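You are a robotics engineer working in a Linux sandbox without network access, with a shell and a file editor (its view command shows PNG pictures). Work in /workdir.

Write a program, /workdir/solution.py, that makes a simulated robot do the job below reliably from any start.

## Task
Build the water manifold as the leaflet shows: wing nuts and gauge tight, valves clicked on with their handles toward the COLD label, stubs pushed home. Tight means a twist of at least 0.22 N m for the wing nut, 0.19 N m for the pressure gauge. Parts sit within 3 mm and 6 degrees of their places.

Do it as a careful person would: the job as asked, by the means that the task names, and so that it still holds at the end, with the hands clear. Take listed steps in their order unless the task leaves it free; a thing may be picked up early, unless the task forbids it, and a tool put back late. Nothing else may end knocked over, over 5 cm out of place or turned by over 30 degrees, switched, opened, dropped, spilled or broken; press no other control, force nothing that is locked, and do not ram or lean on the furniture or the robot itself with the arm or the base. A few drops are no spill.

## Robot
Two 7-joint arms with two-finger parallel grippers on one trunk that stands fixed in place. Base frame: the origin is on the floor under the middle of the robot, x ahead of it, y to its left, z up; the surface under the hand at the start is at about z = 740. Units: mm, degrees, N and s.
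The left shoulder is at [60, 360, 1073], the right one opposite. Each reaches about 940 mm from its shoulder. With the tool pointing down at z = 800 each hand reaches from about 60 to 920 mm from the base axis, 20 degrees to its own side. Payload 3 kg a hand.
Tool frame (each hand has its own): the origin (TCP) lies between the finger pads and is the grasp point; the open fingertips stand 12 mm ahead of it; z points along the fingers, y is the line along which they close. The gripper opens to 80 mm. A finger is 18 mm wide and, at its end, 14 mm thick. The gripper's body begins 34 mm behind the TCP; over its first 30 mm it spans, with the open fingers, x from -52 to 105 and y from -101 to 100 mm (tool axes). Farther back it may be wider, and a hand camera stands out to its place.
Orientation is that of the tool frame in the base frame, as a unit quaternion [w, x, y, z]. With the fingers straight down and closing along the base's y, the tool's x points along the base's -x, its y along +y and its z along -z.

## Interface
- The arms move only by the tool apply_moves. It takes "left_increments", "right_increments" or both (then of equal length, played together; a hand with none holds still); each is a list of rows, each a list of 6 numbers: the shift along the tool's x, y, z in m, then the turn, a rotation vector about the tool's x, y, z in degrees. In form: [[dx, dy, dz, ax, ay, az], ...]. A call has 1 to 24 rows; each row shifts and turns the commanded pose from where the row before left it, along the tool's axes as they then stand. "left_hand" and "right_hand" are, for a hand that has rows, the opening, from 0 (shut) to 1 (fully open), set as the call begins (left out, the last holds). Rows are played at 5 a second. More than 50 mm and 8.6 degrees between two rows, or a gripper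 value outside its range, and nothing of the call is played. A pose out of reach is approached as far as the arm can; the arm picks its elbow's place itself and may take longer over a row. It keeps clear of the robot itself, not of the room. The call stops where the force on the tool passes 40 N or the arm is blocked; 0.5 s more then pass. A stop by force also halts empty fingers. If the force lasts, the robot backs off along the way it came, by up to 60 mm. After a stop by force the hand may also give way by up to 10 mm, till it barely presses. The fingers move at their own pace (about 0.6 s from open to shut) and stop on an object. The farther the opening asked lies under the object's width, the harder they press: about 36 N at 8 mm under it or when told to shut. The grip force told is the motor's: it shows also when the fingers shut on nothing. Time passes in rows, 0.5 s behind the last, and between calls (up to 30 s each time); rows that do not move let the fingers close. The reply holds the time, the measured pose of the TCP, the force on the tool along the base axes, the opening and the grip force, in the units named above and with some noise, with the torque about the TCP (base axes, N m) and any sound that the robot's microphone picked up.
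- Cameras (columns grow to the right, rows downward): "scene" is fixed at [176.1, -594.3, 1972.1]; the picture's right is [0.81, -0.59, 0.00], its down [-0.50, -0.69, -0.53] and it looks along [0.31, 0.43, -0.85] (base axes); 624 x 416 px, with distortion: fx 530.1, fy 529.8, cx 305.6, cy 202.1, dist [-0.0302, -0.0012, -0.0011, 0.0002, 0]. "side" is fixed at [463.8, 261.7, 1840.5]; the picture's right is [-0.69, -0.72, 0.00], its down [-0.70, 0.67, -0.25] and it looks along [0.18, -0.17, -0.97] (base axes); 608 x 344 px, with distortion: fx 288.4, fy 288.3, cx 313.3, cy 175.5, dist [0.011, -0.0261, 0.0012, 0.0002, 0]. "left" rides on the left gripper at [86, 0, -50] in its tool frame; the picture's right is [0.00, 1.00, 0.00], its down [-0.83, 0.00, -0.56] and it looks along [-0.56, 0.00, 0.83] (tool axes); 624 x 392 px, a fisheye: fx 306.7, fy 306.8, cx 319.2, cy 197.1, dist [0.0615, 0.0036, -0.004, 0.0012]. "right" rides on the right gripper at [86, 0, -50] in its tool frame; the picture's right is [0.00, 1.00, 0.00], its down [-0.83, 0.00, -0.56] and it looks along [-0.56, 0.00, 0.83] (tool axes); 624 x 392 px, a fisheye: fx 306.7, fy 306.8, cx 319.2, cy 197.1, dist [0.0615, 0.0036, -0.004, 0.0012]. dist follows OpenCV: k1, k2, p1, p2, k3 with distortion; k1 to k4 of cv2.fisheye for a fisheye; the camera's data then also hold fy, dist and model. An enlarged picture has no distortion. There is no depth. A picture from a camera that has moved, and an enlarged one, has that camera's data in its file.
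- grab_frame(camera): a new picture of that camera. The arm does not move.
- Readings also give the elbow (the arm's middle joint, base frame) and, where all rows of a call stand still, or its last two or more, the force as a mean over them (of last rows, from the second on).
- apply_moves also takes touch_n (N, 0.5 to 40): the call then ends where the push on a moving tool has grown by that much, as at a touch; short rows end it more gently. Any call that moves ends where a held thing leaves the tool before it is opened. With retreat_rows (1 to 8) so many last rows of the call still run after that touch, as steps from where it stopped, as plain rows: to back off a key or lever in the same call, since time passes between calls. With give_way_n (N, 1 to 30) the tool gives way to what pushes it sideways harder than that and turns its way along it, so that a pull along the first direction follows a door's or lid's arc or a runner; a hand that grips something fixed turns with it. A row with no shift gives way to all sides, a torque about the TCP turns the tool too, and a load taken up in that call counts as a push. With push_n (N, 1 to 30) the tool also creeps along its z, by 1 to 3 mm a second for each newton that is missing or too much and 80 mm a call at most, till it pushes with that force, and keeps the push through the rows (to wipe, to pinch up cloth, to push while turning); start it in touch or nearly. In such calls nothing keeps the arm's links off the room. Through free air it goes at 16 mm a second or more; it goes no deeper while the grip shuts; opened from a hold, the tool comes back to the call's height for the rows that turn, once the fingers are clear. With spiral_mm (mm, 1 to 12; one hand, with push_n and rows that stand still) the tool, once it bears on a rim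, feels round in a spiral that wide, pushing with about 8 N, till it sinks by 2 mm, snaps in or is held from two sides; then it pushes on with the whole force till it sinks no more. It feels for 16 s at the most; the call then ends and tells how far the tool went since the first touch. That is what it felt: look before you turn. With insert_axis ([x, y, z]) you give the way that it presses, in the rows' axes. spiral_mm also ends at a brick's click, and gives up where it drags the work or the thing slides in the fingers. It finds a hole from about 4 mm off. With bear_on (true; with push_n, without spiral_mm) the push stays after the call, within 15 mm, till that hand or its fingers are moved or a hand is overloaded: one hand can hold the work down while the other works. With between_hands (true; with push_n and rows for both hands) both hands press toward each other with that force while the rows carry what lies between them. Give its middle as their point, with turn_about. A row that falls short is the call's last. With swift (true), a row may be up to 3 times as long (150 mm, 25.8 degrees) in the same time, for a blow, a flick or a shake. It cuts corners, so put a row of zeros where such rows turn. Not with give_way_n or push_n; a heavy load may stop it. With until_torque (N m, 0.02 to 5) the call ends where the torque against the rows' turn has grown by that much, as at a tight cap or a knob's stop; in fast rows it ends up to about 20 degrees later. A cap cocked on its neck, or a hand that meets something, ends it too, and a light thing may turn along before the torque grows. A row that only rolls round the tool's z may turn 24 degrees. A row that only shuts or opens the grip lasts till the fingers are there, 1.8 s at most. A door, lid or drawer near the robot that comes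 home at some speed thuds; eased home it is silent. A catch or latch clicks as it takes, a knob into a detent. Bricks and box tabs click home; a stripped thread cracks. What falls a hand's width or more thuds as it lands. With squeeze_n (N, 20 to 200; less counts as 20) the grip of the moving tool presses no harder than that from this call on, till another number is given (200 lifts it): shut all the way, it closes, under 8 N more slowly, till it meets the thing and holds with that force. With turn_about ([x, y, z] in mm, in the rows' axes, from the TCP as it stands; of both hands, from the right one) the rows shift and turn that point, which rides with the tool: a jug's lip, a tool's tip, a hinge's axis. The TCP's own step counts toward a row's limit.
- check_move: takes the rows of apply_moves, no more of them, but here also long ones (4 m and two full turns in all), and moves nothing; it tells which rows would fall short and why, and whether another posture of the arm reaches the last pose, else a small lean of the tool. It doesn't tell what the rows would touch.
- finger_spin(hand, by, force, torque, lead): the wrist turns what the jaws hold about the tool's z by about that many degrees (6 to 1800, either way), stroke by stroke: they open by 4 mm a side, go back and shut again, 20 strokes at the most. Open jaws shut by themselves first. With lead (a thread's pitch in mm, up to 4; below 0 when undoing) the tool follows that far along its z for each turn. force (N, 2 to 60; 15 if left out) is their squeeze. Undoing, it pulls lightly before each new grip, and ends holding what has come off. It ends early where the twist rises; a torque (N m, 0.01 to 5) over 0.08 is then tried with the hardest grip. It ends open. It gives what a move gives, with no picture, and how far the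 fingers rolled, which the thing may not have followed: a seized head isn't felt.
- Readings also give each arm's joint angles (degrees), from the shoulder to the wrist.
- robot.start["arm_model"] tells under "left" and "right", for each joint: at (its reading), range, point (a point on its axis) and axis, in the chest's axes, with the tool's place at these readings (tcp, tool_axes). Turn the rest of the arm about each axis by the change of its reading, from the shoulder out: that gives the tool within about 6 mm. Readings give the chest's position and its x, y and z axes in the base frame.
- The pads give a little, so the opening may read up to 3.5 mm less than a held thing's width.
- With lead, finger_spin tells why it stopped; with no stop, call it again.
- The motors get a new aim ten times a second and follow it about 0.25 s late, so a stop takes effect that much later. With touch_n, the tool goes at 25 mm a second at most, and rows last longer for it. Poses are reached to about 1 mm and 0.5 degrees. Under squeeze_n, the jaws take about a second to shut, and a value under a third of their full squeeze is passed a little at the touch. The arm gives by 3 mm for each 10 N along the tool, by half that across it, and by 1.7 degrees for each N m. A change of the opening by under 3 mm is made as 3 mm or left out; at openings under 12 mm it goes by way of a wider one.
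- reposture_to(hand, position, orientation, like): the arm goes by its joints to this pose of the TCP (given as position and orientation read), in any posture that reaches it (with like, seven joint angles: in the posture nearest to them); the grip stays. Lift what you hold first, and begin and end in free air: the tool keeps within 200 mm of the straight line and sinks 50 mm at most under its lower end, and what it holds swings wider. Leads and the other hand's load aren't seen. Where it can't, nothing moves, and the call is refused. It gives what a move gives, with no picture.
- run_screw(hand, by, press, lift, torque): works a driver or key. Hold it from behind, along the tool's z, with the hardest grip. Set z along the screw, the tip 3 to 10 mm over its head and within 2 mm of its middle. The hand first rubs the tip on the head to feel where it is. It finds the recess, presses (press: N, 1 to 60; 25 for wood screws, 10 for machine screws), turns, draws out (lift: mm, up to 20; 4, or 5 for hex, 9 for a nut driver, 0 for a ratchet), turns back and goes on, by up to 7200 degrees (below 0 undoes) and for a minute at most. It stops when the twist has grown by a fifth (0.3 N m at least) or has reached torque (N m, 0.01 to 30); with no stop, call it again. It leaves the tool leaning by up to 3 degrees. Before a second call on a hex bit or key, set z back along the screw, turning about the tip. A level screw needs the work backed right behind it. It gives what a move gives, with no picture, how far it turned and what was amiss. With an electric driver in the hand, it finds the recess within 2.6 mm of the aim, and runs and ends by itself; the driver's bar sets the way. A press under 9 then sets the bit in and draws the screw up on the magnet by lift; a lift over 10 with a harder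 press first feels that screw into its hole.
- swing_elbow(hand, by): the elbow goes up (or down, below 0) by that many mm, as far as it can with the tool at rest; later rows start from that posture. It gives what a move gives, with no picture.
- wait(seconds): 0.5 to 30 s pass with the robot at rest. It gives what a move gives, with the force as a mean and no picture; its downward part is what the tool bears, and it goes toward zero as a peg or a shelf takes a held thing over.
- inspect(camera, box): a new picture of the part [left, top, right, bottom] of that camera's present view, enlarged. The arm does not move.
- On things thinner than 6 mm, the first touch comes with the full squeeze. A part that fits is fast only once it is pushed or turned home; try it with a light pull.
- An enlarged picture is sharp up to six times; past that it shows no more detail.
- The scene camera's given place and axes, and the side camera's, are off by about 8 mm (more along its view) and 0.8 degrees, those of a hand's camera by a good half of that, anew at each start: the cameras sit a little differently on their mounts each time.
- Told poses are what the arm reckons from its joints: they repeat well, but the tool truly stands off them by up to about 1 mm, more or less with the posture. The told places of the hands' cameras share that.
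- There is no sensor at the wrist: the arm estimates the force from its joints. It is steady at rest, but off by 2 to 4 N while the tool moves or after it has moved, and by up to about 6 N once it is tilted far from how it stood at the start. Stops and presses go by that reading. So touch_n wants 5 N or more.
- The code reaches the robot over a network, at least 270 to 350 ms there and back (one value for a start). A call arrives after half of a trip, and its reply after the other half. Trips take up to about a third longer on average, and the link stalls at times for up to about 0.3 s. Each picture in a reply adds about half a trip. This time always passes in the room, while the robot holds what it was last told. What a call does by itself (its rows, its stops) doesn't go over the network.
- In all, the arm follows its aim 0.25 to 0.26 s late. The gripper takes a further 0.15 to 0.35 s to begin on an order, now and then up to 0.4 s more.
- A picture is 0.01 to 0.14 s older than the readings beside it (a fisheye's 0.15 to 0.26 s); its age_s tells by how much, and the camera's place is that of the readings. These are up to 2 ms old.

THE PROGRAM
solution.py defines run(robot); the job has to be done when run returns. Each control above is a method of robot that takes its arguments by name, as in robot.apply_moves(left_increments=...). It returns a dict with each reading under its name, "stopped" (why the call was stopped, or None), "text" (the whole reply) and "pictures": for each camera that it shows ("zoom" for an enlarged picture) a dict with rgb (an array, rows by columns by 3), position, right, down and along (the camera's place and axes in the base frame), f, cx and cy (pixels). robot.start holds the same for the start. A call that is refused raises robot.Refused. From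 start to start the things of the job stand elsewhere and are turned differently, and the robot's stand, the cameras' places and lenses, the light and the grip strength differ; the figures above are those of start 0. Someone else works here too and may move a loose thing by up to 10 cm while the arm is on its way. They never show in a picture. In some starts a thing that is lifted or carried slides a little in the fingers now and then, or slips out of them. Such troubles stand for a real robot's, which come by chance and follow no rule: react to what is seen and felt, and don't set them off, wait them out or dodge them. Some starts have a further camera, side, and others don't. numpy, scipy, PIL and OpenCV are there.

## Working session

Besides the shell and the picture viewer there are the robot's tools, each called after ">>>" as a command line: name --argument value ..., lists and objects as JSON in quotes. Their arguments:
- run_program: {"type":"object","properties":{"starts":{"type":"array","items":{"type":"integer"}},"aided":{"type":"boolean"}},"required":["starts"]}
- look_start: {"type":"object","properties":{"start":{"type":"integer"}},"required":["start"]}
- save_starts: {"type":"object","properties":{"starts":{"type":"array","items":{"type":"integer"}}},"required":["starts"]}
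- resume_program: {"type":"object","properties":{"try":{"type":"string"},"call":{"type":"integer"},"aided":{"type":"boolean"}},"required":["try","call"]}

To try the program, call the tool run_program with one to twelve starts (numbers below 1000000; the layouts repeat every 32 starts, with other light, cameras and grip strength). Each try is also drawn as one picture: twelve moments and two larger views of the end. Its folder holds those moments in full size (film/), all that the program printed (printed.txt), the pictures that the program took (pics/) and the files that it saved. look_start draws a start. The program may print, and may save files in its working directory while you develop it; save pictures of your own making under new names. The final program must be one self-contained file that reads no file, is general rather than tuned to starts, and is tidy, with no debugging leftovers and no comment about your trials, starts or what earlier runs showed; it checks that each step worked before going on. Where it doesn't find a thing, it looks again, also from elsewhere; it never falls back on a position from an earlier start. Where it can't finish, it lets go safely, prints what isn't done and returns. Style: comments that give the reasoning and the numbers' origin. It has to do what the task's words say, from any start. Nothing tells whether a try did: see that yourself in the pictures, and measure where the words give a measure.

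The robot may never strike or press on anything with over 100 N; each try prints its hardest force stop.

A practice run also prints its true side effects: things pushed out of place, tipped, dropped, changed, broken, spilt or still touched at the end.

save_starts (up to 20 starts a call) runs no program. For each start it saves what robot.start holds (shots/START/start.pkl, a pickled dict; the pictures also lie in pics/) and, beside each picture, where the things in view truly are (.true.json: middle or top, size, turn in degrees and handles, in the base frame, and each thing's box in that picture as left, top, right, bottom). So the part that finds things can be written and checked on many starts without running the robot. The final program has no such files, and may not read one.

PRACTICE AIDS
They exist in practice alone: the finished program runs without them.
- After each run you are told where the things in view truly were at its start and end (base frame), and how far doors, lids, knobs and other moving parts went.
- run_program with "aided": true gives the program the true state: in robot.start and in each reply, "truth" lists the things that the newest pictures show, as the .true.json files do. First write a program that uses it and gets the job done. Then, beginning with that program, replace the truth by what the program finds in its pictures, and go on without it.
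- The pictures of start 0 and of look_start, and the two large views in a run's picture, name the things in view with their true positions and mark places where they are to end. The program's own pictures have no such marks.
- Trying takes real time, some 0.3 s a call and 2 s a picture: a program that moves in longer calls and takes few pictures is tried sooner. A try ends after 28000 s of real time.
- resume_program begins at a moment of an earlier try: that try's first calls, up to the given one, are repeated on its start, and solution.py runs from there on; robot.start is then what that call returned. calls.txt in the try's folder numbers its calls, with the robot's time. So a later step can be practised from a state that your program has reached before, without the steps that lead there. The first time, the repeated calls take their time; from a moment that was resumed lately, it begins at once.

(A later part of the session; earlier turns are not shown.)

```bash
cd /workdir && cat src/f_search.py src/g_kin.py src/h_arm.py
```

```text
# ---------------------------------------------------------------------------------------------
# Finding things whose place is not known
# ---------------------------------------------------------------------------------------------

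CELL, LAYER, LAYERS = 5, 8, 13
# The quality of a fit: a true one mostly lies above GOOD, and seldom below FAIR; a false one below POOR.
GOOD, FAIR, POOR = 0.42, 0.3, 0.19
# The same for the edges alone, where a picture shows too little of a thing to judge its colours.
SHARP, BLUNT = 0.5, 0.35


class Evidence:
    """A grid over the bench that holds, for each colour, the share of views that see it there.
    On a real surface all views agree. What the known things account for is left out."""

    x, y = np.arange(250, 1200, CELL), np.arange(-750, 750, CELL)

    def __init__(self, views, known):
        self.share = np.zeros((SEAM + 1, LAYERS, len(self.x), len(self.y)), np.float32)
        weights = np.full(self.share.shape[1:], 0.02, np.float32)
        for view in views:
            maps = view.maps[:SEAM + 1].copy()
            for thing in known:
                if view.shows(thing.middle, thing.shape.radius):
                    for corners, colour in thing.shape.pieces:
                        # Something may lie on a thing, but the leaflet is printed in all colours.
                        for c in range(SEAM + 1) if thing.kind is LEAFLET else {colour, WOOD, SEAM} - {UNSURE}:
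                            view.paint(maps[c], apply(thing.T, corners), int(c == WOOD), 3)
            blur = CELL / 3 * view.f / (view.camera[2, 3] - TABLE)
            maps = [cv2.GaussianBlur(m, (0, 0), blur) for m in maps]
            for k in range(LAYERS):
                points = np.stack(np.broadcast_arrays(self.x[:, None], self.y, TABLE + LAYER * k), -1)
                uv, _ = view.project(points)
                weight = sample(view.free, uv) * unit(view.camera[:3, 3] - points)[..., 2] ** 2
                weights[k] += weight
                for c, m in enumerate(maps):
                    self.share[c, k] += weight * sample(m, uv)
        self.share /= weights

    def sweep(self, kind, bench):
        """For each place on the bench where the colours bear a kind of thing out, the likeliest
        place first, a few clearly different poses."""
        pad = int(kind.shape.radius / CELL) + 6
        share = np.pad(self.share * bench(self.x[:, None], self.y), ((0, 0), (0, 0), (pad, pad), (pad, pad)))
        nx, ny = self.share.shape[2:]

        def agreement(T, colour, points):
            total = np.zeros((nx, ny), np.float32)
            for i, j, k in (apply(T, points) / [CELL, CELL, LAYER]).round().astype(int) + [pad, pad, 0]:
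                total += share[colour, min(k, LAYERS - 1), i:i + nx, j:j + ny]
            return total / len(points)

        step = min(15, np.degrees(1.6 * CELL / kind.shape.radius))
        poses, scores = [], []
        for rest in kind.rests + kind.leans:
            groups, ring = probes(kind.shape, rest)
            yaws = np.arange(0, 360 / len(kind.twins) if abs(rest[2, 2]) > 0.99 else 360, step)
            # The leaflet stands facing its reader.
            for lift, yaw in itertools.product(kind.lifts, range(-30, 31, 2) if kind is LEAFLET else yaws):
                T = shift(z=lift) @ turn('z', yaw)
                poses.append(T @ rest)
                inside = np.prod([agreement(T, *group) for group in groups], 0) ** (1 / len(groups))
                around = 1 - agreement(T, SEAM, ring) if groups[0][0] == SEAM else agreement(T, WOOD, ring)
                scores.append(inside * around)
        scores, poses = np.array(scores), np.array(poses)
        best = scores.max(0)
        peaks = np.argwhere((best == cv2.dilate(best, np.ones((7, 7)))) & (best > 0.1))
        for i, j in sorted(peaks, key=lambda peak: -best[tuple(peak)]):
            rows, columns = slice(max(i - 2, 0), i + 3), slice(max(j - 2, 0), j + 3)
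            near = scores[:, rows, columns]
            a, b = np.unravel_index(near.reshape(len(near), -1).argmax(1), near.shape[1:])
            starts = shift(self.x[rows][a], self.y[columns][b], TABLE) @ poses
            yield distinct(kind, starts, near.max((1, 2)))

    def bench(self):
        """A test of whether places lie on the bench: the least rectangle round the largest
        stretch of wood. The floor beyond it is grey, like the straps and nuts."""
        wood = cv2.morphologyEx(np.uint8(self.share[WOOD, 0] > 0.7), cv2.MORPH_OPEN, np.ones((9, 9)))
        _, labels, sizes, _ = cv2.connectedComponentsWithStats(wood)
        i, j = np.nonzero(labels == 1 + sizes[1:, cv2.CC_STAT_AREA].argmax())
        middle, size, slant = cv2.minAreaRect(np.float32(np.c_[self.x[i], self.y[j]]))
        into = inv(shift(*middle) @ turn('z', slant))

        def on_bench(x, y, margin=0):
            points = apply(into, np.stack(np.broadcast_arrays(x, y, 0), -1))
            return (np.abs(points[..., :2]) < np.array(size) / 2 - margin).all(-1)
        return on_bench


def probes(shape, rest):
    """For each colour, points at which a resting shape shows it from above; and a ring round the
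    shape that must be clear. A thing of bare wood shows only by its edges."""
    sky = rest[2, :3] * 1e4
    points = apply(rest, shape.skin - 1.5 * shape.normal)
    seen = (shape.normal @ rest[2, :3] > -0.1) & ~shape.hides(shape.skin + 0.5 * shape.normal, sky)
    seen &= points[:, 2] < LAYER * LAYERS
    colours = [c for c in range(BRASS, SEAM) if (seen & (shape.colour == c)).sum() > 8]
    groups = [(c, points[seen & (shape.colour == c)][:60 // len(colours)]) for c in colours]
    if not groups:
        edge = shape.edge[shape.outline(sky)[0]]
        edge = apply(rest, edge[~shape.hides(edge, sky)])
        groups = [(SEAM, edge[::1 + len(edge) // 100])]
    rim = apply(rest, shape.corners)[:, None, :2] + lathe((7 if colours else 15, 0), sides=8)[:, :2]
    hull = ConvexHull(rim.reshape(-1, 2))
    rim = hull.points[np.r_[hull.vertices, hull.vertices[0]]]
    along = np.r_[0, np.cumsum(norm(np.diff(rim, axis=0)))]
    ring = np.transpose([np.interp(np.arange(30) / 30 * along[-1], along, c) for c in rim.T])
    inner = np.vstack([points for _, points in groups])
    gap, nearest = cKDTree(inner[:, :2]).query(ring)
    return groups, np.c_[ring, inner[nearest, 2]][gap < 45]


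def distinct(kind, poses, scores):
    """The best few poses; each that is taken counts against those that lie as it does."""
    marks = apply(poses[:, None] @ kind.twins, kind.shape.skin[:30])
    kept, worth = [], scores.copy()
    while len(kept) < 4 and worth.max() > 0.5 * scores.max():
        k = worth.argmax()
        kept.append(poses[k])
        worth[norm(poses[:, 2, :3] - poses[k, 2, :3]) < 0.1] *= 0.75
        worth[norm(marks - marks[k, 0]).max(2).min(1) < 12] = 0
    return kept


def likeness(thing, views, others=()):
    """The share of the thing's visible skin that has the right colour in the pictures."""
    shape, shares = thing.shape, []
    for colour in set(shape.colour) - {UNSURE}:
        chosen = np.flatnonzero(shape.colour == colour)[:120]
        points, right, total = apply(thing.T, shape.skin[chosen]), 0, 0
        for view in views:
            if view.shows(thing.middle, shape.radius):
                eye, uv = view.camera[:3, 3], view.project(points)[0][None]
                weight = (unit(eye - points) * (shape.normal[chosen] @ thing.T[:3, :3].T)).sum(1)
                weight = np.maximum(weight, 0) * in_sight(points, thing, view, [*thing.riders, *others])
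                right, total = right + weight @ sample(view.maps[colour], uv)[0], total + weight.sum()
        # A pose gains nothing by hiding a colour that the pictures do not show.
        shares.append((right + 0.4) / (total + 2))
    return np.prod(shares) ** (1 / len(shares))


def quality(thing, views, others):
    return edge_score(thing, views, others) * likeness(thing, views, others) ** 0.5


def levelled(thing):
    """The pose of the plain rest that the thing is closest to, if it is close to any."""
    kind = thing.kind
    ups = np.array([(thing.T @ twin)[:3, :3] @ rest[2, :3] for rest in kind.rests for twin in kind.twins])
    up = ups[ups[:, 2].argmax()]
    level = Thing(kind, thing.T)
    level.budge(np.r_[0, 0, 0, unit(np.cross(up, UP)) * np.radians(angle(up, UP))])
    T = min((kind.grounded(level.T, TABLE + lift) for lift in kind.lifts),
            key=lambda T: abs(T[2, 3] - level.T[2, 3]))
    if angle(up, UP) < (12 if kind.round else 40) and abs(T[2, 3] - level.T[2, 3]) < 8:
        return T


def gap_to(thing, others, inset=0):
    """How far points on or under the thing's skin are from the nearest of the others."""
    points = apply(thing.T, (thing.shape.skin - inset * thing.shape.normal)[:300])
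    return np.min([np.full(len(points), 50)] + [
        other.shape.distance(apply(inv(other.T), points)) for other in others
        if norm(other.middle - thing.middle) < other.shape.radius + thing.shape.radius + 10], 0)


def refined(thing, views, others, reaches):
    for reach in reaches:
        snap(thing, views, others, reach)
    fit([thing], views, others, (1.5,), slack=0.001)
    return quality(thing, views, others), thing


def best_of(fits):
    return max(fits, key=lambda found: found[0])


def settle(like, starts, views, others):
    """The quality of the best fit from these starting poses, and a copy of the thing at that fit."""
    give = LOOSE if like.kind.pinches else FLAT
    fits = []
    for T in starts:
        fits.append(refined(like.copy(T, give), views, others, (10, 5)))
        if fits[-1][0] > GOOD:
            break
    score, thing = best_of(fits)
    if score < POOR or give is FLAT:
        return score, thing
    score, thing = best_of([(score, thing)] + [refined(like.copy(thing.T @ double, give), views, others, (6, 3))
                                               for double in like.kind.doubles])
    # Height and lean are what pictures from above tell worst, so a plain rest is preferred,
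    # the more so with nothing near to lean on.
    if levelled(thing) is not None:
        flat = refined(like.copy(levelled(thing), FLAT), views, others, (6, 3))
        if flat[0] > score - (0.04 if gap_to(thing, others).min() < 4 else 0.15):
            return flat
    return score, thing


def candidates(kind, count, places, views, known):
    """Fits of a kind of thing at the places of a sweep, till count of them are good."""
    found = []
    for starts in itertools.islice(places, count + 3):
        others = known + [thing for score, thing in found if score > GOOD]
        found.append(settle(Thing(kind, starts[0]), starts, views, others))
        if sum(score > GOOD for score, _ in found) == count:
            break
    return found


def shifted(thing, views):
    """Poses within 110 mm at which the colours best bear out a thing and its riders."""
    parts, marks = [thing, *thing.riders], []
    for part in parts:
        points = apply(part.T, part.shape.skin + part.shape.normal)
        bare = (part.shape.normal @ part.T[2, :3] > 0.5) & np.isin(part.shape.colour, [RED, BLUE, BLACK, GREY])
        for other in parts:
            bare[bare] = ~other.shape.hides(apply(inv(other.T), points[bare]), other.T[2, :3] * 1e4)
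        marks.append(np.c_[points, part.shape.colour][bare][:40])
    marks = np.vstack(marks)
    x, y, yaw = np.reshape(np.meshgrid(range(-110, 111, 7), range(-110, 111, 7), range(-40, 41, 4)), (3, -1))
    moves = shift(x, y) @ shift(*thing.middle) @ turn('z', yaw) @ shift(*-thing.middle)
    scores = np.zeros(len(moves))
    for colour in set(marks[:, 3]):
        points = apply(moves, marks[marks[:, 3] == colour, :3][::3])
        scores += sum(sample(view.maps[int(colour)], view.project(points)[0]).mean(1) for view in views) ** 0.5
    return distinct(thing.kind, moves @ thing.T, scores)


def rack_under(stubs):
    """The rack is as good as invisible, but the stubs stand along its middle from end to end."""
    a, b = max(itertools.combinations([stub.middle for stub in stubs], 2), key=lambda ends: norm(ends[0] - ends[1]))
    return Thing(RACK, shift(*(a + b)[:2] / 2, TABLE) @ turn('z', heading(a - b)), FLAT)


class Scene:
    """All that is known to be on the bench."""

    # Large and colourful things come first: once known, they no longer pass for the plainer ones.
    ORDER = [[BOARD, *MANIFOLD.values(), LEAFLET], [PEG_BOARD, STAND, *STUB.values()],
             [*VALVE.values(), STRAP, GAUGE], [NUT]]

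    def __init__(self):
        self.things, self.bench = [], None

    def begin(self, views):
        """From the first views, by which the cameras' mounts are measured too."""
        evidence = Evidence(views, [])
        self.bench = evidence.bench()
        marks = [Thing(kind, starts[0], FLAT) for kind in (BOARD, *MANIFOLD.values())
                 for starts in itertools.islice(evidence.sweep(kind, self.bench), 1)]
        fit(marks, views, reaches=(12, 9, 5, 3), calibrate=True)
        self.search(views)
        rough = self.of(LEAFLET, RACK)
        fit(self.without(*rough), views, rough, (3, 2, 1), calibrate=True)

    def update(self, views):
        """Forgets what is no longer where it was, and looks for it anew."""
        if self.of(BOARD):
            self.follow_board(views)
        for thing in self.loose() + self.of(PEG_BOARD, STAND):
            score, found = settle(thing, [thing.T], views, self.without(thing))
            thing.put(found.T)
            if score < GOOD:
                self.things.remove(thing)
        self.search(views)

    def follow_board(self, views, give=FLAT):
        """Fits the board and all that is on it to the views; False if it is not seen."""
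        board = self.board
        others = self.without(board, *board.riders)
        level = shift(*board.T[:2, 3], TABLE) @ turn('z', heading(board.T[:3, 0]))
        found = refined(board.copy(level, give), views, others, (6, 3) if give is FLAT else (3,))[1]
        if edge_score(found, views, others) < SHARP and give is FLAT:
            found = best_of([refined(board.copy(T, FLAT), views, others, (10, 5))
                             for T in [found.T, *shifted(board, views)]])[1]
        if edge_score(found, views, others) < BLUNT:
            return False
        board.put(found.T)
        return True

    @property
    def board(self):
        return self.of(BOARD)[0]

    def loose(self):
        fitted = [rider for thing in self.things for rider in thing.riders]
        return [thing for thing in self.without(*fitted) if thing.kind.pinches]

    def of(self, *kinds):
        return [thing for thing in self.things if thing.kind in kinds]

    def without(self, *things):
        return [thing for thing in self.things if thing not in things]

    def missing(self):
        return [kind for kinds in self.ORDER for kind in kinds if len(self.of(kind)) < kind.count]

    def search(self, views):
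        """Looks for whatever is missing."""
        for kinds in self.ORDER:
            kinds = [kind for kind in kinds if kind in self.missing()]
            evidence = Evidence(views, self.things) if kinds else None
            found = [found for kind in kinds for found in candidates(
                kind, kind.count - len(self.of(kind)), evidence.sweep(kind, self.bench), views, self.things)]
            for score, thing in sorted(found, key=lambda found: -found[0]):
                # The leaflet's print spoils its score, but nothing else is like it.
                believed = score > POOR or thing.kind is LEAFLET
                apart = (gap_to(thing, self.without(*self.of(RACK)), 2) < 0).mean() < 0.2
                if believed and apart and thing.kind in self.missing():
                    self.things.append(thing)
        racked = [stub for stub in self.of(*STUB.values()) if 45 < stub.middle[2] - TABLE < 62]
        if len(racked) == 5:
            self.things = self.without(*self.of(RACK)) + [rack_under(racked)]


# ---------------------------------------------------------------------------------------------
# Reach
# ---------------------------------------------------------------------------------------------

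def roll_of(T):
    """The turn about the vertical that, with the least possible lean added, gives a tool's pose."""
    R = T[..., :3, :3] @ DOWN[:3, :3].T
    return np.degrees(np.arctan2(R[..., 1, 0] - R[..., 0, 1], R[..., 0, 0] + R[..., 1, 1]))


def lean_of(T):
    return angle(T[..., :3, 2], -UP)


class Chain:
    """Forward and inverse kinematics of one arm, for many postures at once."""

    def __init__(self, start, hand):
        model = start['arm_model'][hand]
        chest = pose(np.array(start['chest axes'], float).T, start['chest position'])
        self.side = 1 if hand == 'left' else -1
        self.at = np.radians(model['at'])
        self.lo, self.hi = np.radians(model['range']).T
        self.point = apply(chest, np.array(model['point'], float))
        self.axis = unit(np.array(model['axis'], float) @ chest[:3, :3].T)
        axes = Rot.from_matrix(np.array(model['tool_axes'], float).T).as_matrix()
        self.tool = chest @ pose(axes, model['tcp'])
        self.cross = np.array([np.cross(np.eye(3), a) for a in self.axis])

    def forward(self, q):
        """Tool poses, and each joint's point and axis, for the postures q (n x 7)."""
        R, p = np.tile(np.eye(3), (len(q), 1, 1)), np.zeros((len(q), 3))
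        points, axes = [], []
        for k, cross in enumerate(self.cross):
            points.append(p + R @ self.point[k])
            axes.append(R @ self.axis[k])
            a = (q[:, k] - self.at[k])[:, None, None]
            R = R @ (np.eye(3) + np.sin(a) * cross + (1 - np.cos(a)) * (cross @ cross))
            p = points[-1] - R @ self.point[k]
        return pose(R, p) @ self.tool, np.stack(points, 1), np.stack(axes, 1)

    def stretch(self, tools):
        """How far the wrist is from the shoulder, 719 mm at most. It sits 207 mm behind the TCP
        and 88 mm to the side."""
        x, y, z = np.moveaxis(apply(inv(tools), self.point[0]), -1, 0)
        return np.hypot(np.hypot(x, y) - 88, z + 207)

    def spans(self, tools):
        """Whether the elbow has play both ways at these poses, and where the hand comes from above."""
        low, high = self.stretch(tools), self.stretch(shift(z=110) @ tools)
        return (np.minimum(low, high) > 290) & (low < 712) & (high < 715)

    def middle_roll(self, points):
        """The tool's roll at which, with the elbow up, the last joint is about in mid-range."""
        return heading(points - self.point[0]) + self.side * np.degrees(self.lo[6] + self.hi[6]) / 2

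    def winding(self, tools):
        """How far the tool is rolled from there."""
        return wrap(roll_of(tools) - self.middle_roll(tools[..., :3, 3]))

    def solve(self, goals, rounds=30):
        """Postures with the elbow up, by damped least squares; and which goals they reach."""
        azimuth = -self.side * heading(goals[:, :3, 3] - self.point[0])
        last = np.degrees(self.lo[6] + self.hi[6]) / 2 + self.side * self.winding(goals)
        q = np.radians(np.stack(np.broadcast_arrays(0.7 * azimuth, 15, 0.3 * azimuth, 105, 0, 60, last), 1))
        for _ in range(rounds):
            T, points, axes = self.forward(q)
            error = offset(T, goals) / np.repeat([300, 1], 3)
            reached = norm(error) < 3e-3
            if reached.all():
                break
            J = np.concatenate([np.cross(axes, T[:, None, :3, 3] - points) / 300, axes], 2)
            step = (J @ np.linalg.solve(J.transpose(0, 2, 1) @ J + 1e-3 * np.eye(6), error[:, :, None]))[..., 0]
            q = np.clip(q + step / np.maximum(1, np.abs(step).max(1, keepdims=True) / 0.4), self.lo, self.hi)
        return q, reached

    def strain(self, tools, relief):
        """How awkward the tool poses are, endless where they cannot be had. The arm picks its own
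        elbow, so each joint keeps a reserve."""
        q, reached = self.solve(tools)
        reserve = np.degrees(np.minimum(q - self.lo, self.hi - q)).min(1)
        points = self.forward(q)[1]
        elbow, wrist = points[:, 3], points[:, 4]
        links = np.stack([wrist, points[:, 6], (2 * wrist + elbow) / 3, (wrist + 2 * elbow) / 3], 1)
        # The links are up to 65 mm thick from their axes; the trunk stands about the base's axis.
        clear = (relief.above(links, 70) > 75) & (norm(links[..., :2]).min(1) > 230)
        cost = 2 * ramp(reserve, 40, 15) ** 2 + 3 * ramp(self.stretch(tools), 660, 712) ** 2
        return np.where(reached & clear & (reserve > 15) & self.spans(tools), cost, np.inf)


# ---------------------------------------------------------------------------------------------
# One arm, its gripper and its camera
# ---------------------------------------------------------------------------------------------

def finger_corners(opening):
    """Both fingers as boxes in the tool frame: the tip and the thicker root."""
    h = opening / 2
    return [corners * [1, side, 1] for side in (1, -1)
            for corners in (box(9, (h, h + 14), (-5, 12)), box(10.5, (h + 1, h + 26), (-34, -5)))]


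def rolls(degrees, stride=22.5, sink=0):
    """Rows that turn the tool about its own z, while it goes on along it by sink mm."""
    n = int(np.ceil(abs(degrees) / stride))
    return [[0, 0, sink / n / 1000, 0, 0, degrees / n] for _ in range(n)]


class Arm:
    def __init__(self, robot, name):
        self.robot, self.name = robot, name
        self.chain = Chain(robot.start, name)
        self.lens = robot.start['pictures'][name]
        self.mount, self.wood = np.eye(4), None     # its camera's true place, and how it sees the bench
        self.park = shift(420, 560 * self.chain.side, 1050) @ DOWN
        self.load = self.hold = None                # the thing it holds, and the tool's pose in that thing
        self.clicked = False
        self.read(robot.start)
        self.aim = self.T                           # the commanded pose, from which rows start

    def read(self, reply):
        own = lambda key: np.array(reply[f'{self.name}_{key}'], float)
        self.T = pose(Rot.from_quat(np.roll(own('orientation'), -1)).as_matrix(), own('position'))
        self.opening, self.force, self.twist = own('opening'), own('wrist_force')[2], own('ft_torque')[2]
        self.stopped = reply['stopped'] or 'out of reach' in reply['text']
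        self.clicked |= 'click' in reply['text'].lower()

    def rows(self, path, stride=45, start=None):
        """Rows through the poses of path; a pose given twice makes a pause."""
        rows, T = [], self.aim if start is None else start
        for goal in path:
            step = offset(T, goal)
            n = int(np.ceil(max(norm(step[:3]) / stride, np.degrees(norm(step[3:])) / 8.4, 1)))
            poses = nudge(T, np.arange(n + 1)[:, None] / n * step)
            local = offset(np.eye(4), inv(poses[:-1]) @ poses[1:])
            rows += np.c_[local[:, :3] / 1000, np.degrees(local[:, 3:])].tolist()
            T = goal
        return rows

    def play(self, rows, opening=None, **options):
        """Plays the rows; False if they were cut short."""
        if opening is not None:
            options[f'{self.name}_hand'] = float(np.clip(opening / 80, 0, 1))
        for i in range(0, len(rows), 24):
            self.read(self.robot.apply_moves(**{f'{self.name}_increments': rows[i:i + 24]}, **options))
            for row in np.array(rows[i:i + 24]):
                self.aim = self.aim @ nudge(np.eye(4), np.r_[1000 * row[:3], np.radians(row[3:])])
            if self.stopped or 'push_n' in options:
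                self.aim = self.T
            if self.stopped:
                return False
        return True

    def move(self, *path, stride=45, **options):
        return self.play(self.rows(path, stride), **options)

    def rest(self, rows=1, **options):
        return self.play([[0.0] * 6] * rows, **options)

    def descend(self, goal, gentle, touch=8, **options):
        """Lines up over goal and comes straight down to it, unless it touches something. The last
        gentle mm go at 10 mm/s, so that the late stop adds only a few newtons."""
        height = self.aim[2, 3] - goal[2, 3]
        over, near = shift(z=height) @ goal, shift(z=min(height, gentle)) @ goal
        rows = self.rows([self.aim] * ('opening' in options) + [over, near]) + self.rows([goal], 2, near)
        return self.play(rows, touch_n=touch, **options)

    def way(self, A, B):
        """The cost of travel between poses, about a third of the seconds that it takes."""
        roll = np.abs(self.chain.winding(B) - self.chain.winding(A))
        return norm(B[..., :3, 3] - A[..., :3, 3]) / 700 + roll / 130

    def line(self, A, B):
        """Poses from A to B. Roll and lean change evenly as seen from the shoulder, so that the
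        joints stay between their values at the ends; the line bends only to keep off the shoulder."""
        ends = np.array([A, B])
        facing = lambda points: turn('z', self.chain.middle_roll(points))
        outward = lambda points: (points - self.chain.point[0]) * [1, 1, 0]
        own = inv(facing(ends[:, :3, 3])) @ ends
        values = np.c_[ends[:, :3, 3], offset(turn('z', roll_of(own)) @ DOWN, own)[:, 3:], roll_of(own)]
        nearest = min(480, *norm(outward(ends[:, :3, 3])))
        for n in range(1, 80):
            p, lean, roll = np.split(np.linspace(*values, n + 1), [3, 6], 1)
            p = p + unit(outward(p)) * np.maximum(nearest - norm(outward(p)), 0)[:, None]
            poses = pose(p=p) @ facing(p) @ nudge(turn('z', roll[:, 0]) @ DOWN, np.c_[0 * p, lean])
            steps = offset(poses[:-1], poses[1:])
            if norm(steps[:, :3]).max() < 38 and np.degrees(norm(steps[:, 3:])).max() < 8.3:
                break
        return poses

    def picture(self, point=None, radius=1000):
        """An enlarged picture of a ball in the room, or else of all that the camera sees."""
        size = np.array(self.lens['rgb'].shape[1::-1])
        local = UP if point is None else apply(inv(self.T @ CAMERA), point)
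        # In a fisheye, pixels go with angles. Below 52 px the enlargement shows nothing more.
        middle = unit(local[:2]) * np.radians(angle(local, UP)) * self.lens['f']
        half = np.clip(np.arctan(radius / norm(local)) * self.lens['f'], 52, size[1] / 2 - 2)
        middle = np.clip(middle + [self.lens['cx'], self.lens['cy']], half, size - half)
        frame = np.r_[middle - half, middle + half].astype(int).tolist()
        view = View(self.robot.inspect(camera=self.name, box=frame)['pictures']['zoom'], self)
        # The pose that comes with a picture is steadier than the readings.
        self.aim = view.tool
        return view
```

```bash
cd /workdir && cat src/i_plan.py src/z_dev.py
```

```text
# ---------------------------------------------------------------------------------------------
# Room to move. The hand comes to everything from straight above, so a map of heights is enough.
# ---------------------------------------------------------------------------------------------

def lattice(corners, spacing):
    """Points on the faces of a box."""
    low, high = corners.min(0), corners.max(0)
    axes = [np.linspace(a, b, int(np.ceil((b - a) / spacing)) + 1) for a, b in zip(low, high)]
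    points = np.array(list(itertools.product(*axes)))
    return points[((points == low) | (points == high)).any(1)]


def finger_points(opening):
    return np.vstack([lattice(corners, 5 if corners[:, 2].max() > 0 else 10)
                      for corners in finger_corners(opening)])


# The gripper's body, its plug, its camera with the stalk, and the last link, as the pictures show them.
BODY = np.vstack([lattice(box(20, 102, (-64, -34)), 20), lattice(box(31, 102, (-100, -64)), 36),
                  lattice(box((-52, -30), 16, (-83, -48)), 20), lattice(box((80, 106), 14, (-78, -49)), 15),
                  lattice(box((30, 80), 10, (-100, -70)), 25), lathe((46, -112), (46, -150), sides=12)])


class Relief:
    """The height of things over the bench on a 2 mm grid."""
    STEP, LOW, SIZE = 2, np.array([150, -850]), np.array([600, 850])

    def __init__(self, things, under=None):
        heights = np.full(self.SIZE, TABLE, np.float32) if under is None else under.grown[0].copy()
        for thing in things:
            for hull in thing.shape.hulls:
                self._raise(heights, hull, thing.T)
        self.grown = {0: heights}

    def _raise(self, heights, hull, T):
        corners = apply(T, hull.points)
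        (i, j), (k, m) = self.cells(corners.min(0)), self.cells(corners.max(0)) + 1
        x, y = np.meshgrid(np.arange(i, k), np.arange(j, m), indexing='ij')
        planes = np.unique(hull.equations.round(4), axis=0) @ inv(T)
        # Along each vertical, the piece lies under all its upper faces and over all its lower ones.
        room = -(np.stack([x, y], -1) * self.STEP + self.LOW) @ planes[:, :2].T - planes[:, 3] + 0.3
        bound = room / np.where(np.abs(planes[:, 2]) < 1e-4, 1e-4, planes[:, 2])
        upper = planes[:, 2] > -1e-4
        top, bottom = bound[..., upper].min(-1), bound[..., ~upper].max(-1)
        heights[i:k, j:m] = np.maximum(heights[i:k, j:m], np.where(top >= bottom, top, 0))

    def cells(self, points):
        return np.clip((points[..., :2] - self.LOW) / self.STEP, 0, self.SIZE - 1).round().astype(int)

    def height(self, points, margin):
        """The greatest height within margin mm of the points."""
        if margin not in self.grown:
            shape = cv2.MORPH_ELLIPSE if margin < 20 else cv2.MORPH_RECT
            disc = cv2.getStructuringElement(shape, (2 * margin // self.STEP + 1,) * 2)
            self.grown[margin] = cv2.dilate(self.grown[0], disc)
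        cells = self.cells(points)
        return self.grown[margin][cells[..., 0], cells[..., 1]]

    def above(self, points, margin):
        """By how much the lowest of each set of points clears it."""
        return (points[..., 2] - self.height(points, margin)).min(-1)


# ---------------------------------------------------------------------------------------------
# Choosing how to hold a thing, and where to take it
# ---------------------------------------------------------------------------------------------

PLAY = 10       # the fingers open this much wider than what they take


class Holds:
    """Ways to hold one thing: the tool's poses in the thing's frame, the widths and the costs."""

    def __init__(self, tools, widths, costs):
        self.tools, self.widths, self.costs = tools, widths, costs

    def __getitem__(self, index):
        return Holds(self.tools[index], self.widths[index], self.costs[index])

    def __len__(self):
        return len(self.costs)

    def charged(self, costs):
        """With these costs added, the cheapest first, and without the impossible ones."""
        costs = self.costs + costs
        order = np.argsort(costs, kind='stable')[:np.isfinite(costs).sum()]
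        return Holds(self.tools, self.widths, costs)[order]


def finger_room(tools, widths, relief, margin=2):
    room = np.zeros(len(tools))
    for width in set(widths):
        room[widths == width] = relief.above(apply(tools[widths == width], finger_points(width + PLAY)), margin)
    return room


def crowding(tools, widths, relief):
    """The cost of poses for the lack of room about them; endless where the hand would touch."""
    fingers, body = finger_room(tools, widths, relief), relief.above(apply(tools, BODY), 12)
    return np.where((fingers > 0.9) & (body > 6), ramp(body, 25, 6), np.inf)


def holds_on(thing, relief, around):
    """The holds that a thing offers where it lies. The relief has the thing in it, around has not."""
    tools, widths, costs = [], [], []
    for pinch in thing.kind.pinches:
        frame = thing.T @ pinch.frame
        if pinch.sides is ROUND and abs(frame[2, 2]) < 0.97:
            frame = frame @ turn('z', heading(frame[2, :3]))        # so that one way to close is level
        frames = frame @ turn('z', pinch.sides)
        poses = (frames[np.abs(frames[:, 2, 1]) < 0.5, None] @ turn('y', range(0, 360, 5))).reshape(-1, 4, 4)
        poses = poses[lean_of(poses) < 58]
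        tools.append(poses)
        widths += [pinch.width] * len(poses)
        costs += [pinch.cost] * len(poses)
    tools, widths = np.vstack(tools), np.array(widths)
    # To clear what lies below, the hand may stay higher as long as the pads still cover the pinch.
    lift = np.maximum(2 - finger_room(tools, widths, relief), 0)
    covered = (lift * np.abs(tools[:, 2, 0]) < 6.5) & (lift * -tools[:, 2, 2] < 9)
    tools, widths, costs = (shift(z=lift) @ tools)[covered], widths[covered], (costs + lift / 6)[covered]
    near_others = finger_room(tools, widths, around, 6) < 0
    return Holds(inv(thing.T) @ tools, widths, costs).charged(
        crowding(tools, widths, relief) + near_others + (lean_of(tools) / 40) ** 2 + 8 * np.abs(tools[:, 2, 1]))


class Move:
    """One arm takes a thing with one hold to the pose end, in its seat or else on the bench."""

    def __init__(self, arm, thing, hold, width, end, seat, cost):
        self.arm, self.thing, self.hold, self.width = arm, thing, hold, width
        self.end, self.seat, self.cost = end, seat, cost


class Planner:
    """Plans for one thing, with all else staying as it is."""

    def __init__(self, scene, arms, thing, seat=None):
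        self.scene, self.arms, self.thing, self.seat = scene, arms, thing, seat
        self.around = Relief(scene.without(thing))
        self.goal = scene.board.T @ seat.place if seat else thing.T

    def plan(self, stops):
        """The first move of a way into the seat on which the thing is set down so many times."""
        return self._first_move(self.thing, stops)

    def aside(self, hold, width):
        """A pose on the bench for the thing as it is held."""
        holds = Holds(hold[None], np.array([width]), np.zeros(1))
        moves = (move for rest in self.thing.kind.rests for move in self.onto_bench(self.thing, holds, rest))
        return next((move.end for move in moves), None)

    def _first_move(self, thing, stops):
        holds = holds_on(thing, Relief([thing], self.around), self.around)
        if not stops:
            return next(self.into_seat(thing, holds), None)
        for rest in thing.kind.rests:
            for move in itertools.islice(self.onto_bench(thing, holds, rest), 5):
                sequel = self._first_move(Thing(thing.kind, move.end), stops - 1)
                if sequel:
                    move.cost += sequel.cost
                    return move

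    def into_seat(self, thing, holds):
        tools = self.goal @ holds.tools
        holds = holds.charged(np.where(lean_of(tools) < self.seat.lean, (lean_of(tools) / 30) ** 2, np.inf))
        # A push may make the pads slip, so the fingers want some room below.
        low = shift(z=-self.seat.slip) @ self.goal
        holds = holds.charged(crowding(low @ holds.tools, holds.widths, Relief([Thing(thing.kind, self.goal)])))
        ends = self.goal @ turn('z', self.seat.turns)

        def cost(ends, tools, widths):
            # The camera has to see the place where the part goes in.
            mouth = apply(self.goal, [0, 0, self.seat.depth + 4])
            eyes = apply(shift(z=self.seat.depth + 10) @ tools, CAMERA[:3, 3])
            sight = mouth + np.linspace(0.25, 1, 20)[:, None] * (eyes[:, None] - mouth)
            return (crowding(shift(z=-self.seat.slip) @ tools, widths, self.around)
                    + (finger_room(tools, widths, self.around, 6) < 0) + 2 * (self.around.above(sight, 6) < 0))
        return self.moves(thing, holds, ends, cost, self.seat)

    def onto_bench(self, thing, holds, rest):
        rest = shift(z=TABLE) @ rest
        tools = rest @ holds.tools
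        holds = holds.charged(np.where(lean_of(tools) < 58, (lean_of(tools) / 40) ** 2, np.inf))
        holds = holds.charged(crowding(rest @ holds.tools, holds.widths, Relief([Thing(thing.kind, rest)])))
        ends = (self.spots(thing)[:, None] @ turn('z', range(0, 360, 20)) @ rest).reshape(-1, 4, 4)
        ends = ends[self.around.height(apply(ends, thing.shape.skin[:80]), 30).max(1) <= TABLE]

        def cost(ends, tools, widths):
            travel = norm(ends[:, :2, 3] - self.goal[:2, 3]) + 0.7 * norm(ends[:, :2, 3] - thing.middle[:2])
            # The fingers keep well clear, as it is not known yet how they will come the next time.
            return (crowding(tools, widths, self.around) + travel / 400
                    + (self.around.height(ends[:, :3, 3], 60) > TABLE))
        return self.moves(thing, holds, ends, cost, None)

    def spots(self, thing):
        """Bare places on the bench that lie on the way, well apart from each other."""
        points = np.array(list(itertools.product(range(380, 800, 15), range(-600, 601, 15), [0])), float)
        points = points[self.scene.bench(*points.T[:2], 80) & (self.around.height(points, 50) <= TABLE)]
        way = norm((points - self.goal[:3, 3])[:, :2]) + 0.7 * norm((points - thing.middle)[:, :2])
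        spots = []
        while len(spots) < 10 and np.isfinite(way).any():
            spots.append(points[way.argmin()])
            way[norm(points - spots[-1]) < 70] = np.inf
        return pose(p=np.reshape(spots, (-1, 3)))

    def moves(self, thing, holds, ends, cost_at, seat):
        """Moves to any of the ends, the best first. Reach is slow to work out, so that is done
        in batches and only as far as needed."""
        options = []
        for arm in self.arms:
            picks = thing.T @ holds.tools
            own = holds.charged(np.where(arm.chain.spans(picks), 0, np.inf))[:300]
            if len(own) and len(ends):
                picks = thing.T @ own.tools
                own = own.charged(arm.chain.strain(picks, self.around) + arm.way(arm.aim, picks))
                own = own[:max(12, 2000 // len(ends))]
                k, e = (index.ravel() for index in np.indices((len(own), len(ends))))
                tools = ends[e] @ own.tools[k]
                costs = own.costs[k] + arm.way(thing.T @ own.tools[k], tools)
                costs[~arm.chain.spans(tools)] = np.inf
                order = np.argsort(costs)[:np.isfinite(costs).sum()]
                k, e, tools = k[order], e[order], tools[order]
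                costs = costs[order] + cost_at(ends[e], tools, own.widths[k])
                order = np.argsort(costs)[:min(300, np.isfinite(costs).sum())]
                if len(order):
                    costs = costs[order] + arm.chain.strain(tools[order], self.around)
                    options += [Move(arm, thing, own.tools[k[i]], own.widths[k[i]], ends[e[i]], seat, cost)
                                for i, cost in zip(order, costs) if np.isfinite(cost)]
        options.sort(key=lambda move: move.cost)
        while options:
            best = options[0]
            yield best
            options = [move for move in options if norm(offset(move.end, best.end) / np.repeat([150, 1], 3)) > 1]


# ---- development logging (not part of the final program) ----
import pickle,re,time,traceback,os
np.set_printoptions(precision=1,suppress=True,linewidth=200)
CAP_SETBACKS,CAP_T,RESUME=3,2200,None
KINDS={k.name:k for k in [BOARD,LEAFLET,RACK,STRAP,NUT,GAUGE,PEG_BOARD,STAND,*MANIFOLD.values(),*VALVE.values(),*STUB.values()]}
def six(A,B): return offset(A,B)*[1,1,1,57.3,57.3,57.3]
class Abort(Exception): pass
class Proxy:
    def __init__(s,r):
        s.r,s.start,s.Refused,s.n,s.t,s.rec,s.f=r,r.start,r.Refused,0,r.start['t'],[],open('log.txt','w');s.job=None;s.cpu=time.process_time()
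    def log(s,*a): print(*a,file=s.f,flush=True)
    def __getattr__(s,name):
        def call(**k):
            cpu=time.process_time()-s.cpu;s.n+=1
            if s.t>CAP_T: raise Abort('time')
            r=getattr(s.r,name)(**k);s.t=r.get('t',s.t)
            if name=='inspect':
                s.log('#%d cpu %.1f pic %s %s'%(s.n,cpu,k['camera'],k['box']));s.rec.append((s.n,name,k,dump(s.job)))
            else:
                h='left' if 'left_increments' in k else 'right';rows=np.array(k.get(h+'_increments',[[0]*6]))
                odd=[p[:260] for p in r['text'].split('\n') if not re.match(r'(left|right)_|chest|t:|stops so far',p)]
                s.log('#%d cpu %.1f t %.1f %s n%d d%.0f a%.0f'%(s.n,cpu,s.t,h[0],len(rows),1000*norm(rows[:,:3]).sum(),norm(rows[:,3:]).sum()),
                      {a.replace(h+'_',''):np.round(b,2).tolist() for a,b in k.items() if 'incr' not in a} or '','p',np.array(r[h+'_position']),'F',np.array(r[h+'_wrist_force']),'Mz %.2f o %.1f'%(r[h+'_ft_torque'][2],r[h+'_opening']),
                      'q',np.round(r[h+'_joint angles']).astype(int).tolist(),*odd)
                s.rec.append((s.n,name,k,{a:b for a,b in r.items() if a!='pictures'}))
            s.cpu=time.process_time();return r
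        return call
def dump(J):
    th=J.scene.things;ix=lambda t:th.index(t) if t in th else None
    return dict(things=[(t.kind.name,t.T,t.give) for t in th],seats=[(ix(x.thing),x.fast) for x in sum(J.steps,[])],surveys=J.surveys,
                arms=[(a.mount,a.wood,a.aim,ix(a.load),a.hold,a.opening) for a in J.arms],bench=J.scene.bench and [c.cell_contents for c in J.scene.bench.__closure__ or []])
def restore(J,d):
    th=J.scene.things=[Thing(KINDS[n],T,g) for n,T,g in d['things']];J.surveys=d['surveys']
    for x,(i,fast) in zip(sum(J.steps,[]),d['seats']):
        x.fast=fast
        if i is not None: x.thing=th[i];J.scene.board.riders.append(th[i])
    for a,(a.mount,a.wood,a.aim,i,a.hold,a.opening) in zip(J.arms,d['arms']): a.load=None if i is None else th[i]
    if d['bench']:
        into,size=d['bench']
        J.scene.bench=lambda x,y,margin=0:(np.abs(apply(into,np.stack(np.broadcast_arrays(x,y,0),-1))[...,:2])<np.array(size)/2-margin).all(-1)
def run(robot):
    global refined
    if 'arm_model' not in robot.start or not robot.start.get('pictures',{}).get('left'):
        st=pickle.load(open(f'/workdir/runs/{RESUME[0]}/start.pkl','rb'));robot.start={**st,**robot.start,'pictures':st['pictures']}
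    pickle.dump(robot.start,open('start.pkl','wb'))
    R=Proxy(robot);J=R.job=Job(R);states={};quiet=[0];count=[0];brief=[]
    if RESUME and R.t>0: restore(J,pickle.load(open(f'/workdir/runs/{RESUME[0]}/rec.pkl','rb'))[1][RESUME[1]]);R.n=RESUME[1]
    plain=refined
    def refined(thing,views,others,reaches):
        T=thing.T;r=plain(thing,views,others,reaches)
        if not quiet[0]: R.log('      fit %s %s q %.2f e %.2f'%(thing.kind.name,reaches,r[0],edge_score(thing,views,others) if thing.kind is BOARD else 0),six(T@shift(*thing.shape.middle),thing.T@shift(*thing.shape.middle)))
        return r
    def name(a):
        if isinstance(a,Move): return '%s %s at %s lean %.0f/%.0f to %s %s cost %.1f'%(a.arm.name,a.thing.kind.name,a.thing.middle,lean_of(a.thing.T@a.hold),lean_of(a.end@a.hold),a.end[:3,3],a.seat.name if a.seat else 'bench',a.cost)
        return getattr(a,'name','')
    def trace(m):
        f=getattr(J,m)
        def g(*a,**k):
            if m=='advance': states[R.n]=dump(J)
            R.log('==',m,'@%d t %.0f'%(R.n,R.t),*[name(x) for x in a]);quiet[0]+=m=='survey'
            if m in('insert','set_down','shove','tighten','press','survey'): brief.append('%s@%.0f'%(m[:3],R.t))
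            try: return f(*a,**k)
            except Setback as e:
                if not hasattr(e,'seen'):
                    e.seen=1;count[0]+=1;R.log('!! SETBACK',e);print('at call %d t %.0f'%(R.n,R.t),end=' ')
                    if count[0]>CAP_SETBACKS: raise Abort(str(e))
                raise
            finally:
                quiet[0]-=m=='survey'
                if m=='survey':
                    for t in J.scene.things: R.log('   ',t.kind.name,t.middle,'tilt %.0f'%angle(t.T[:3,2],UP))
                    R.log('    missing',[k.name for k in J.scene.missing()],'mounts',[six(np.eye(4),x.mount) for x in J.arms])
        setattr(J,m,g)
    for m in('advance','survey','pick','set_down','shove','insert','press','push','tighten','free_hand','see_seated','see_load','line_up'):
        if hasattr(J,m): trace(m)
    try: J.run()
    except Abort as e: print('ABORT',e)
    except Exception: traceback.print_exc(file=R.f);print(traceback.format_exc()[-600:])
    pickle.dump((R.rec,states),open('rec.pkl','wb'))
    print('end t %.0f calls %d setbacks %d done %d/17'%(R.t,R.n,count[0],sum(x.done for x in sum(J.steps,[]))))
```

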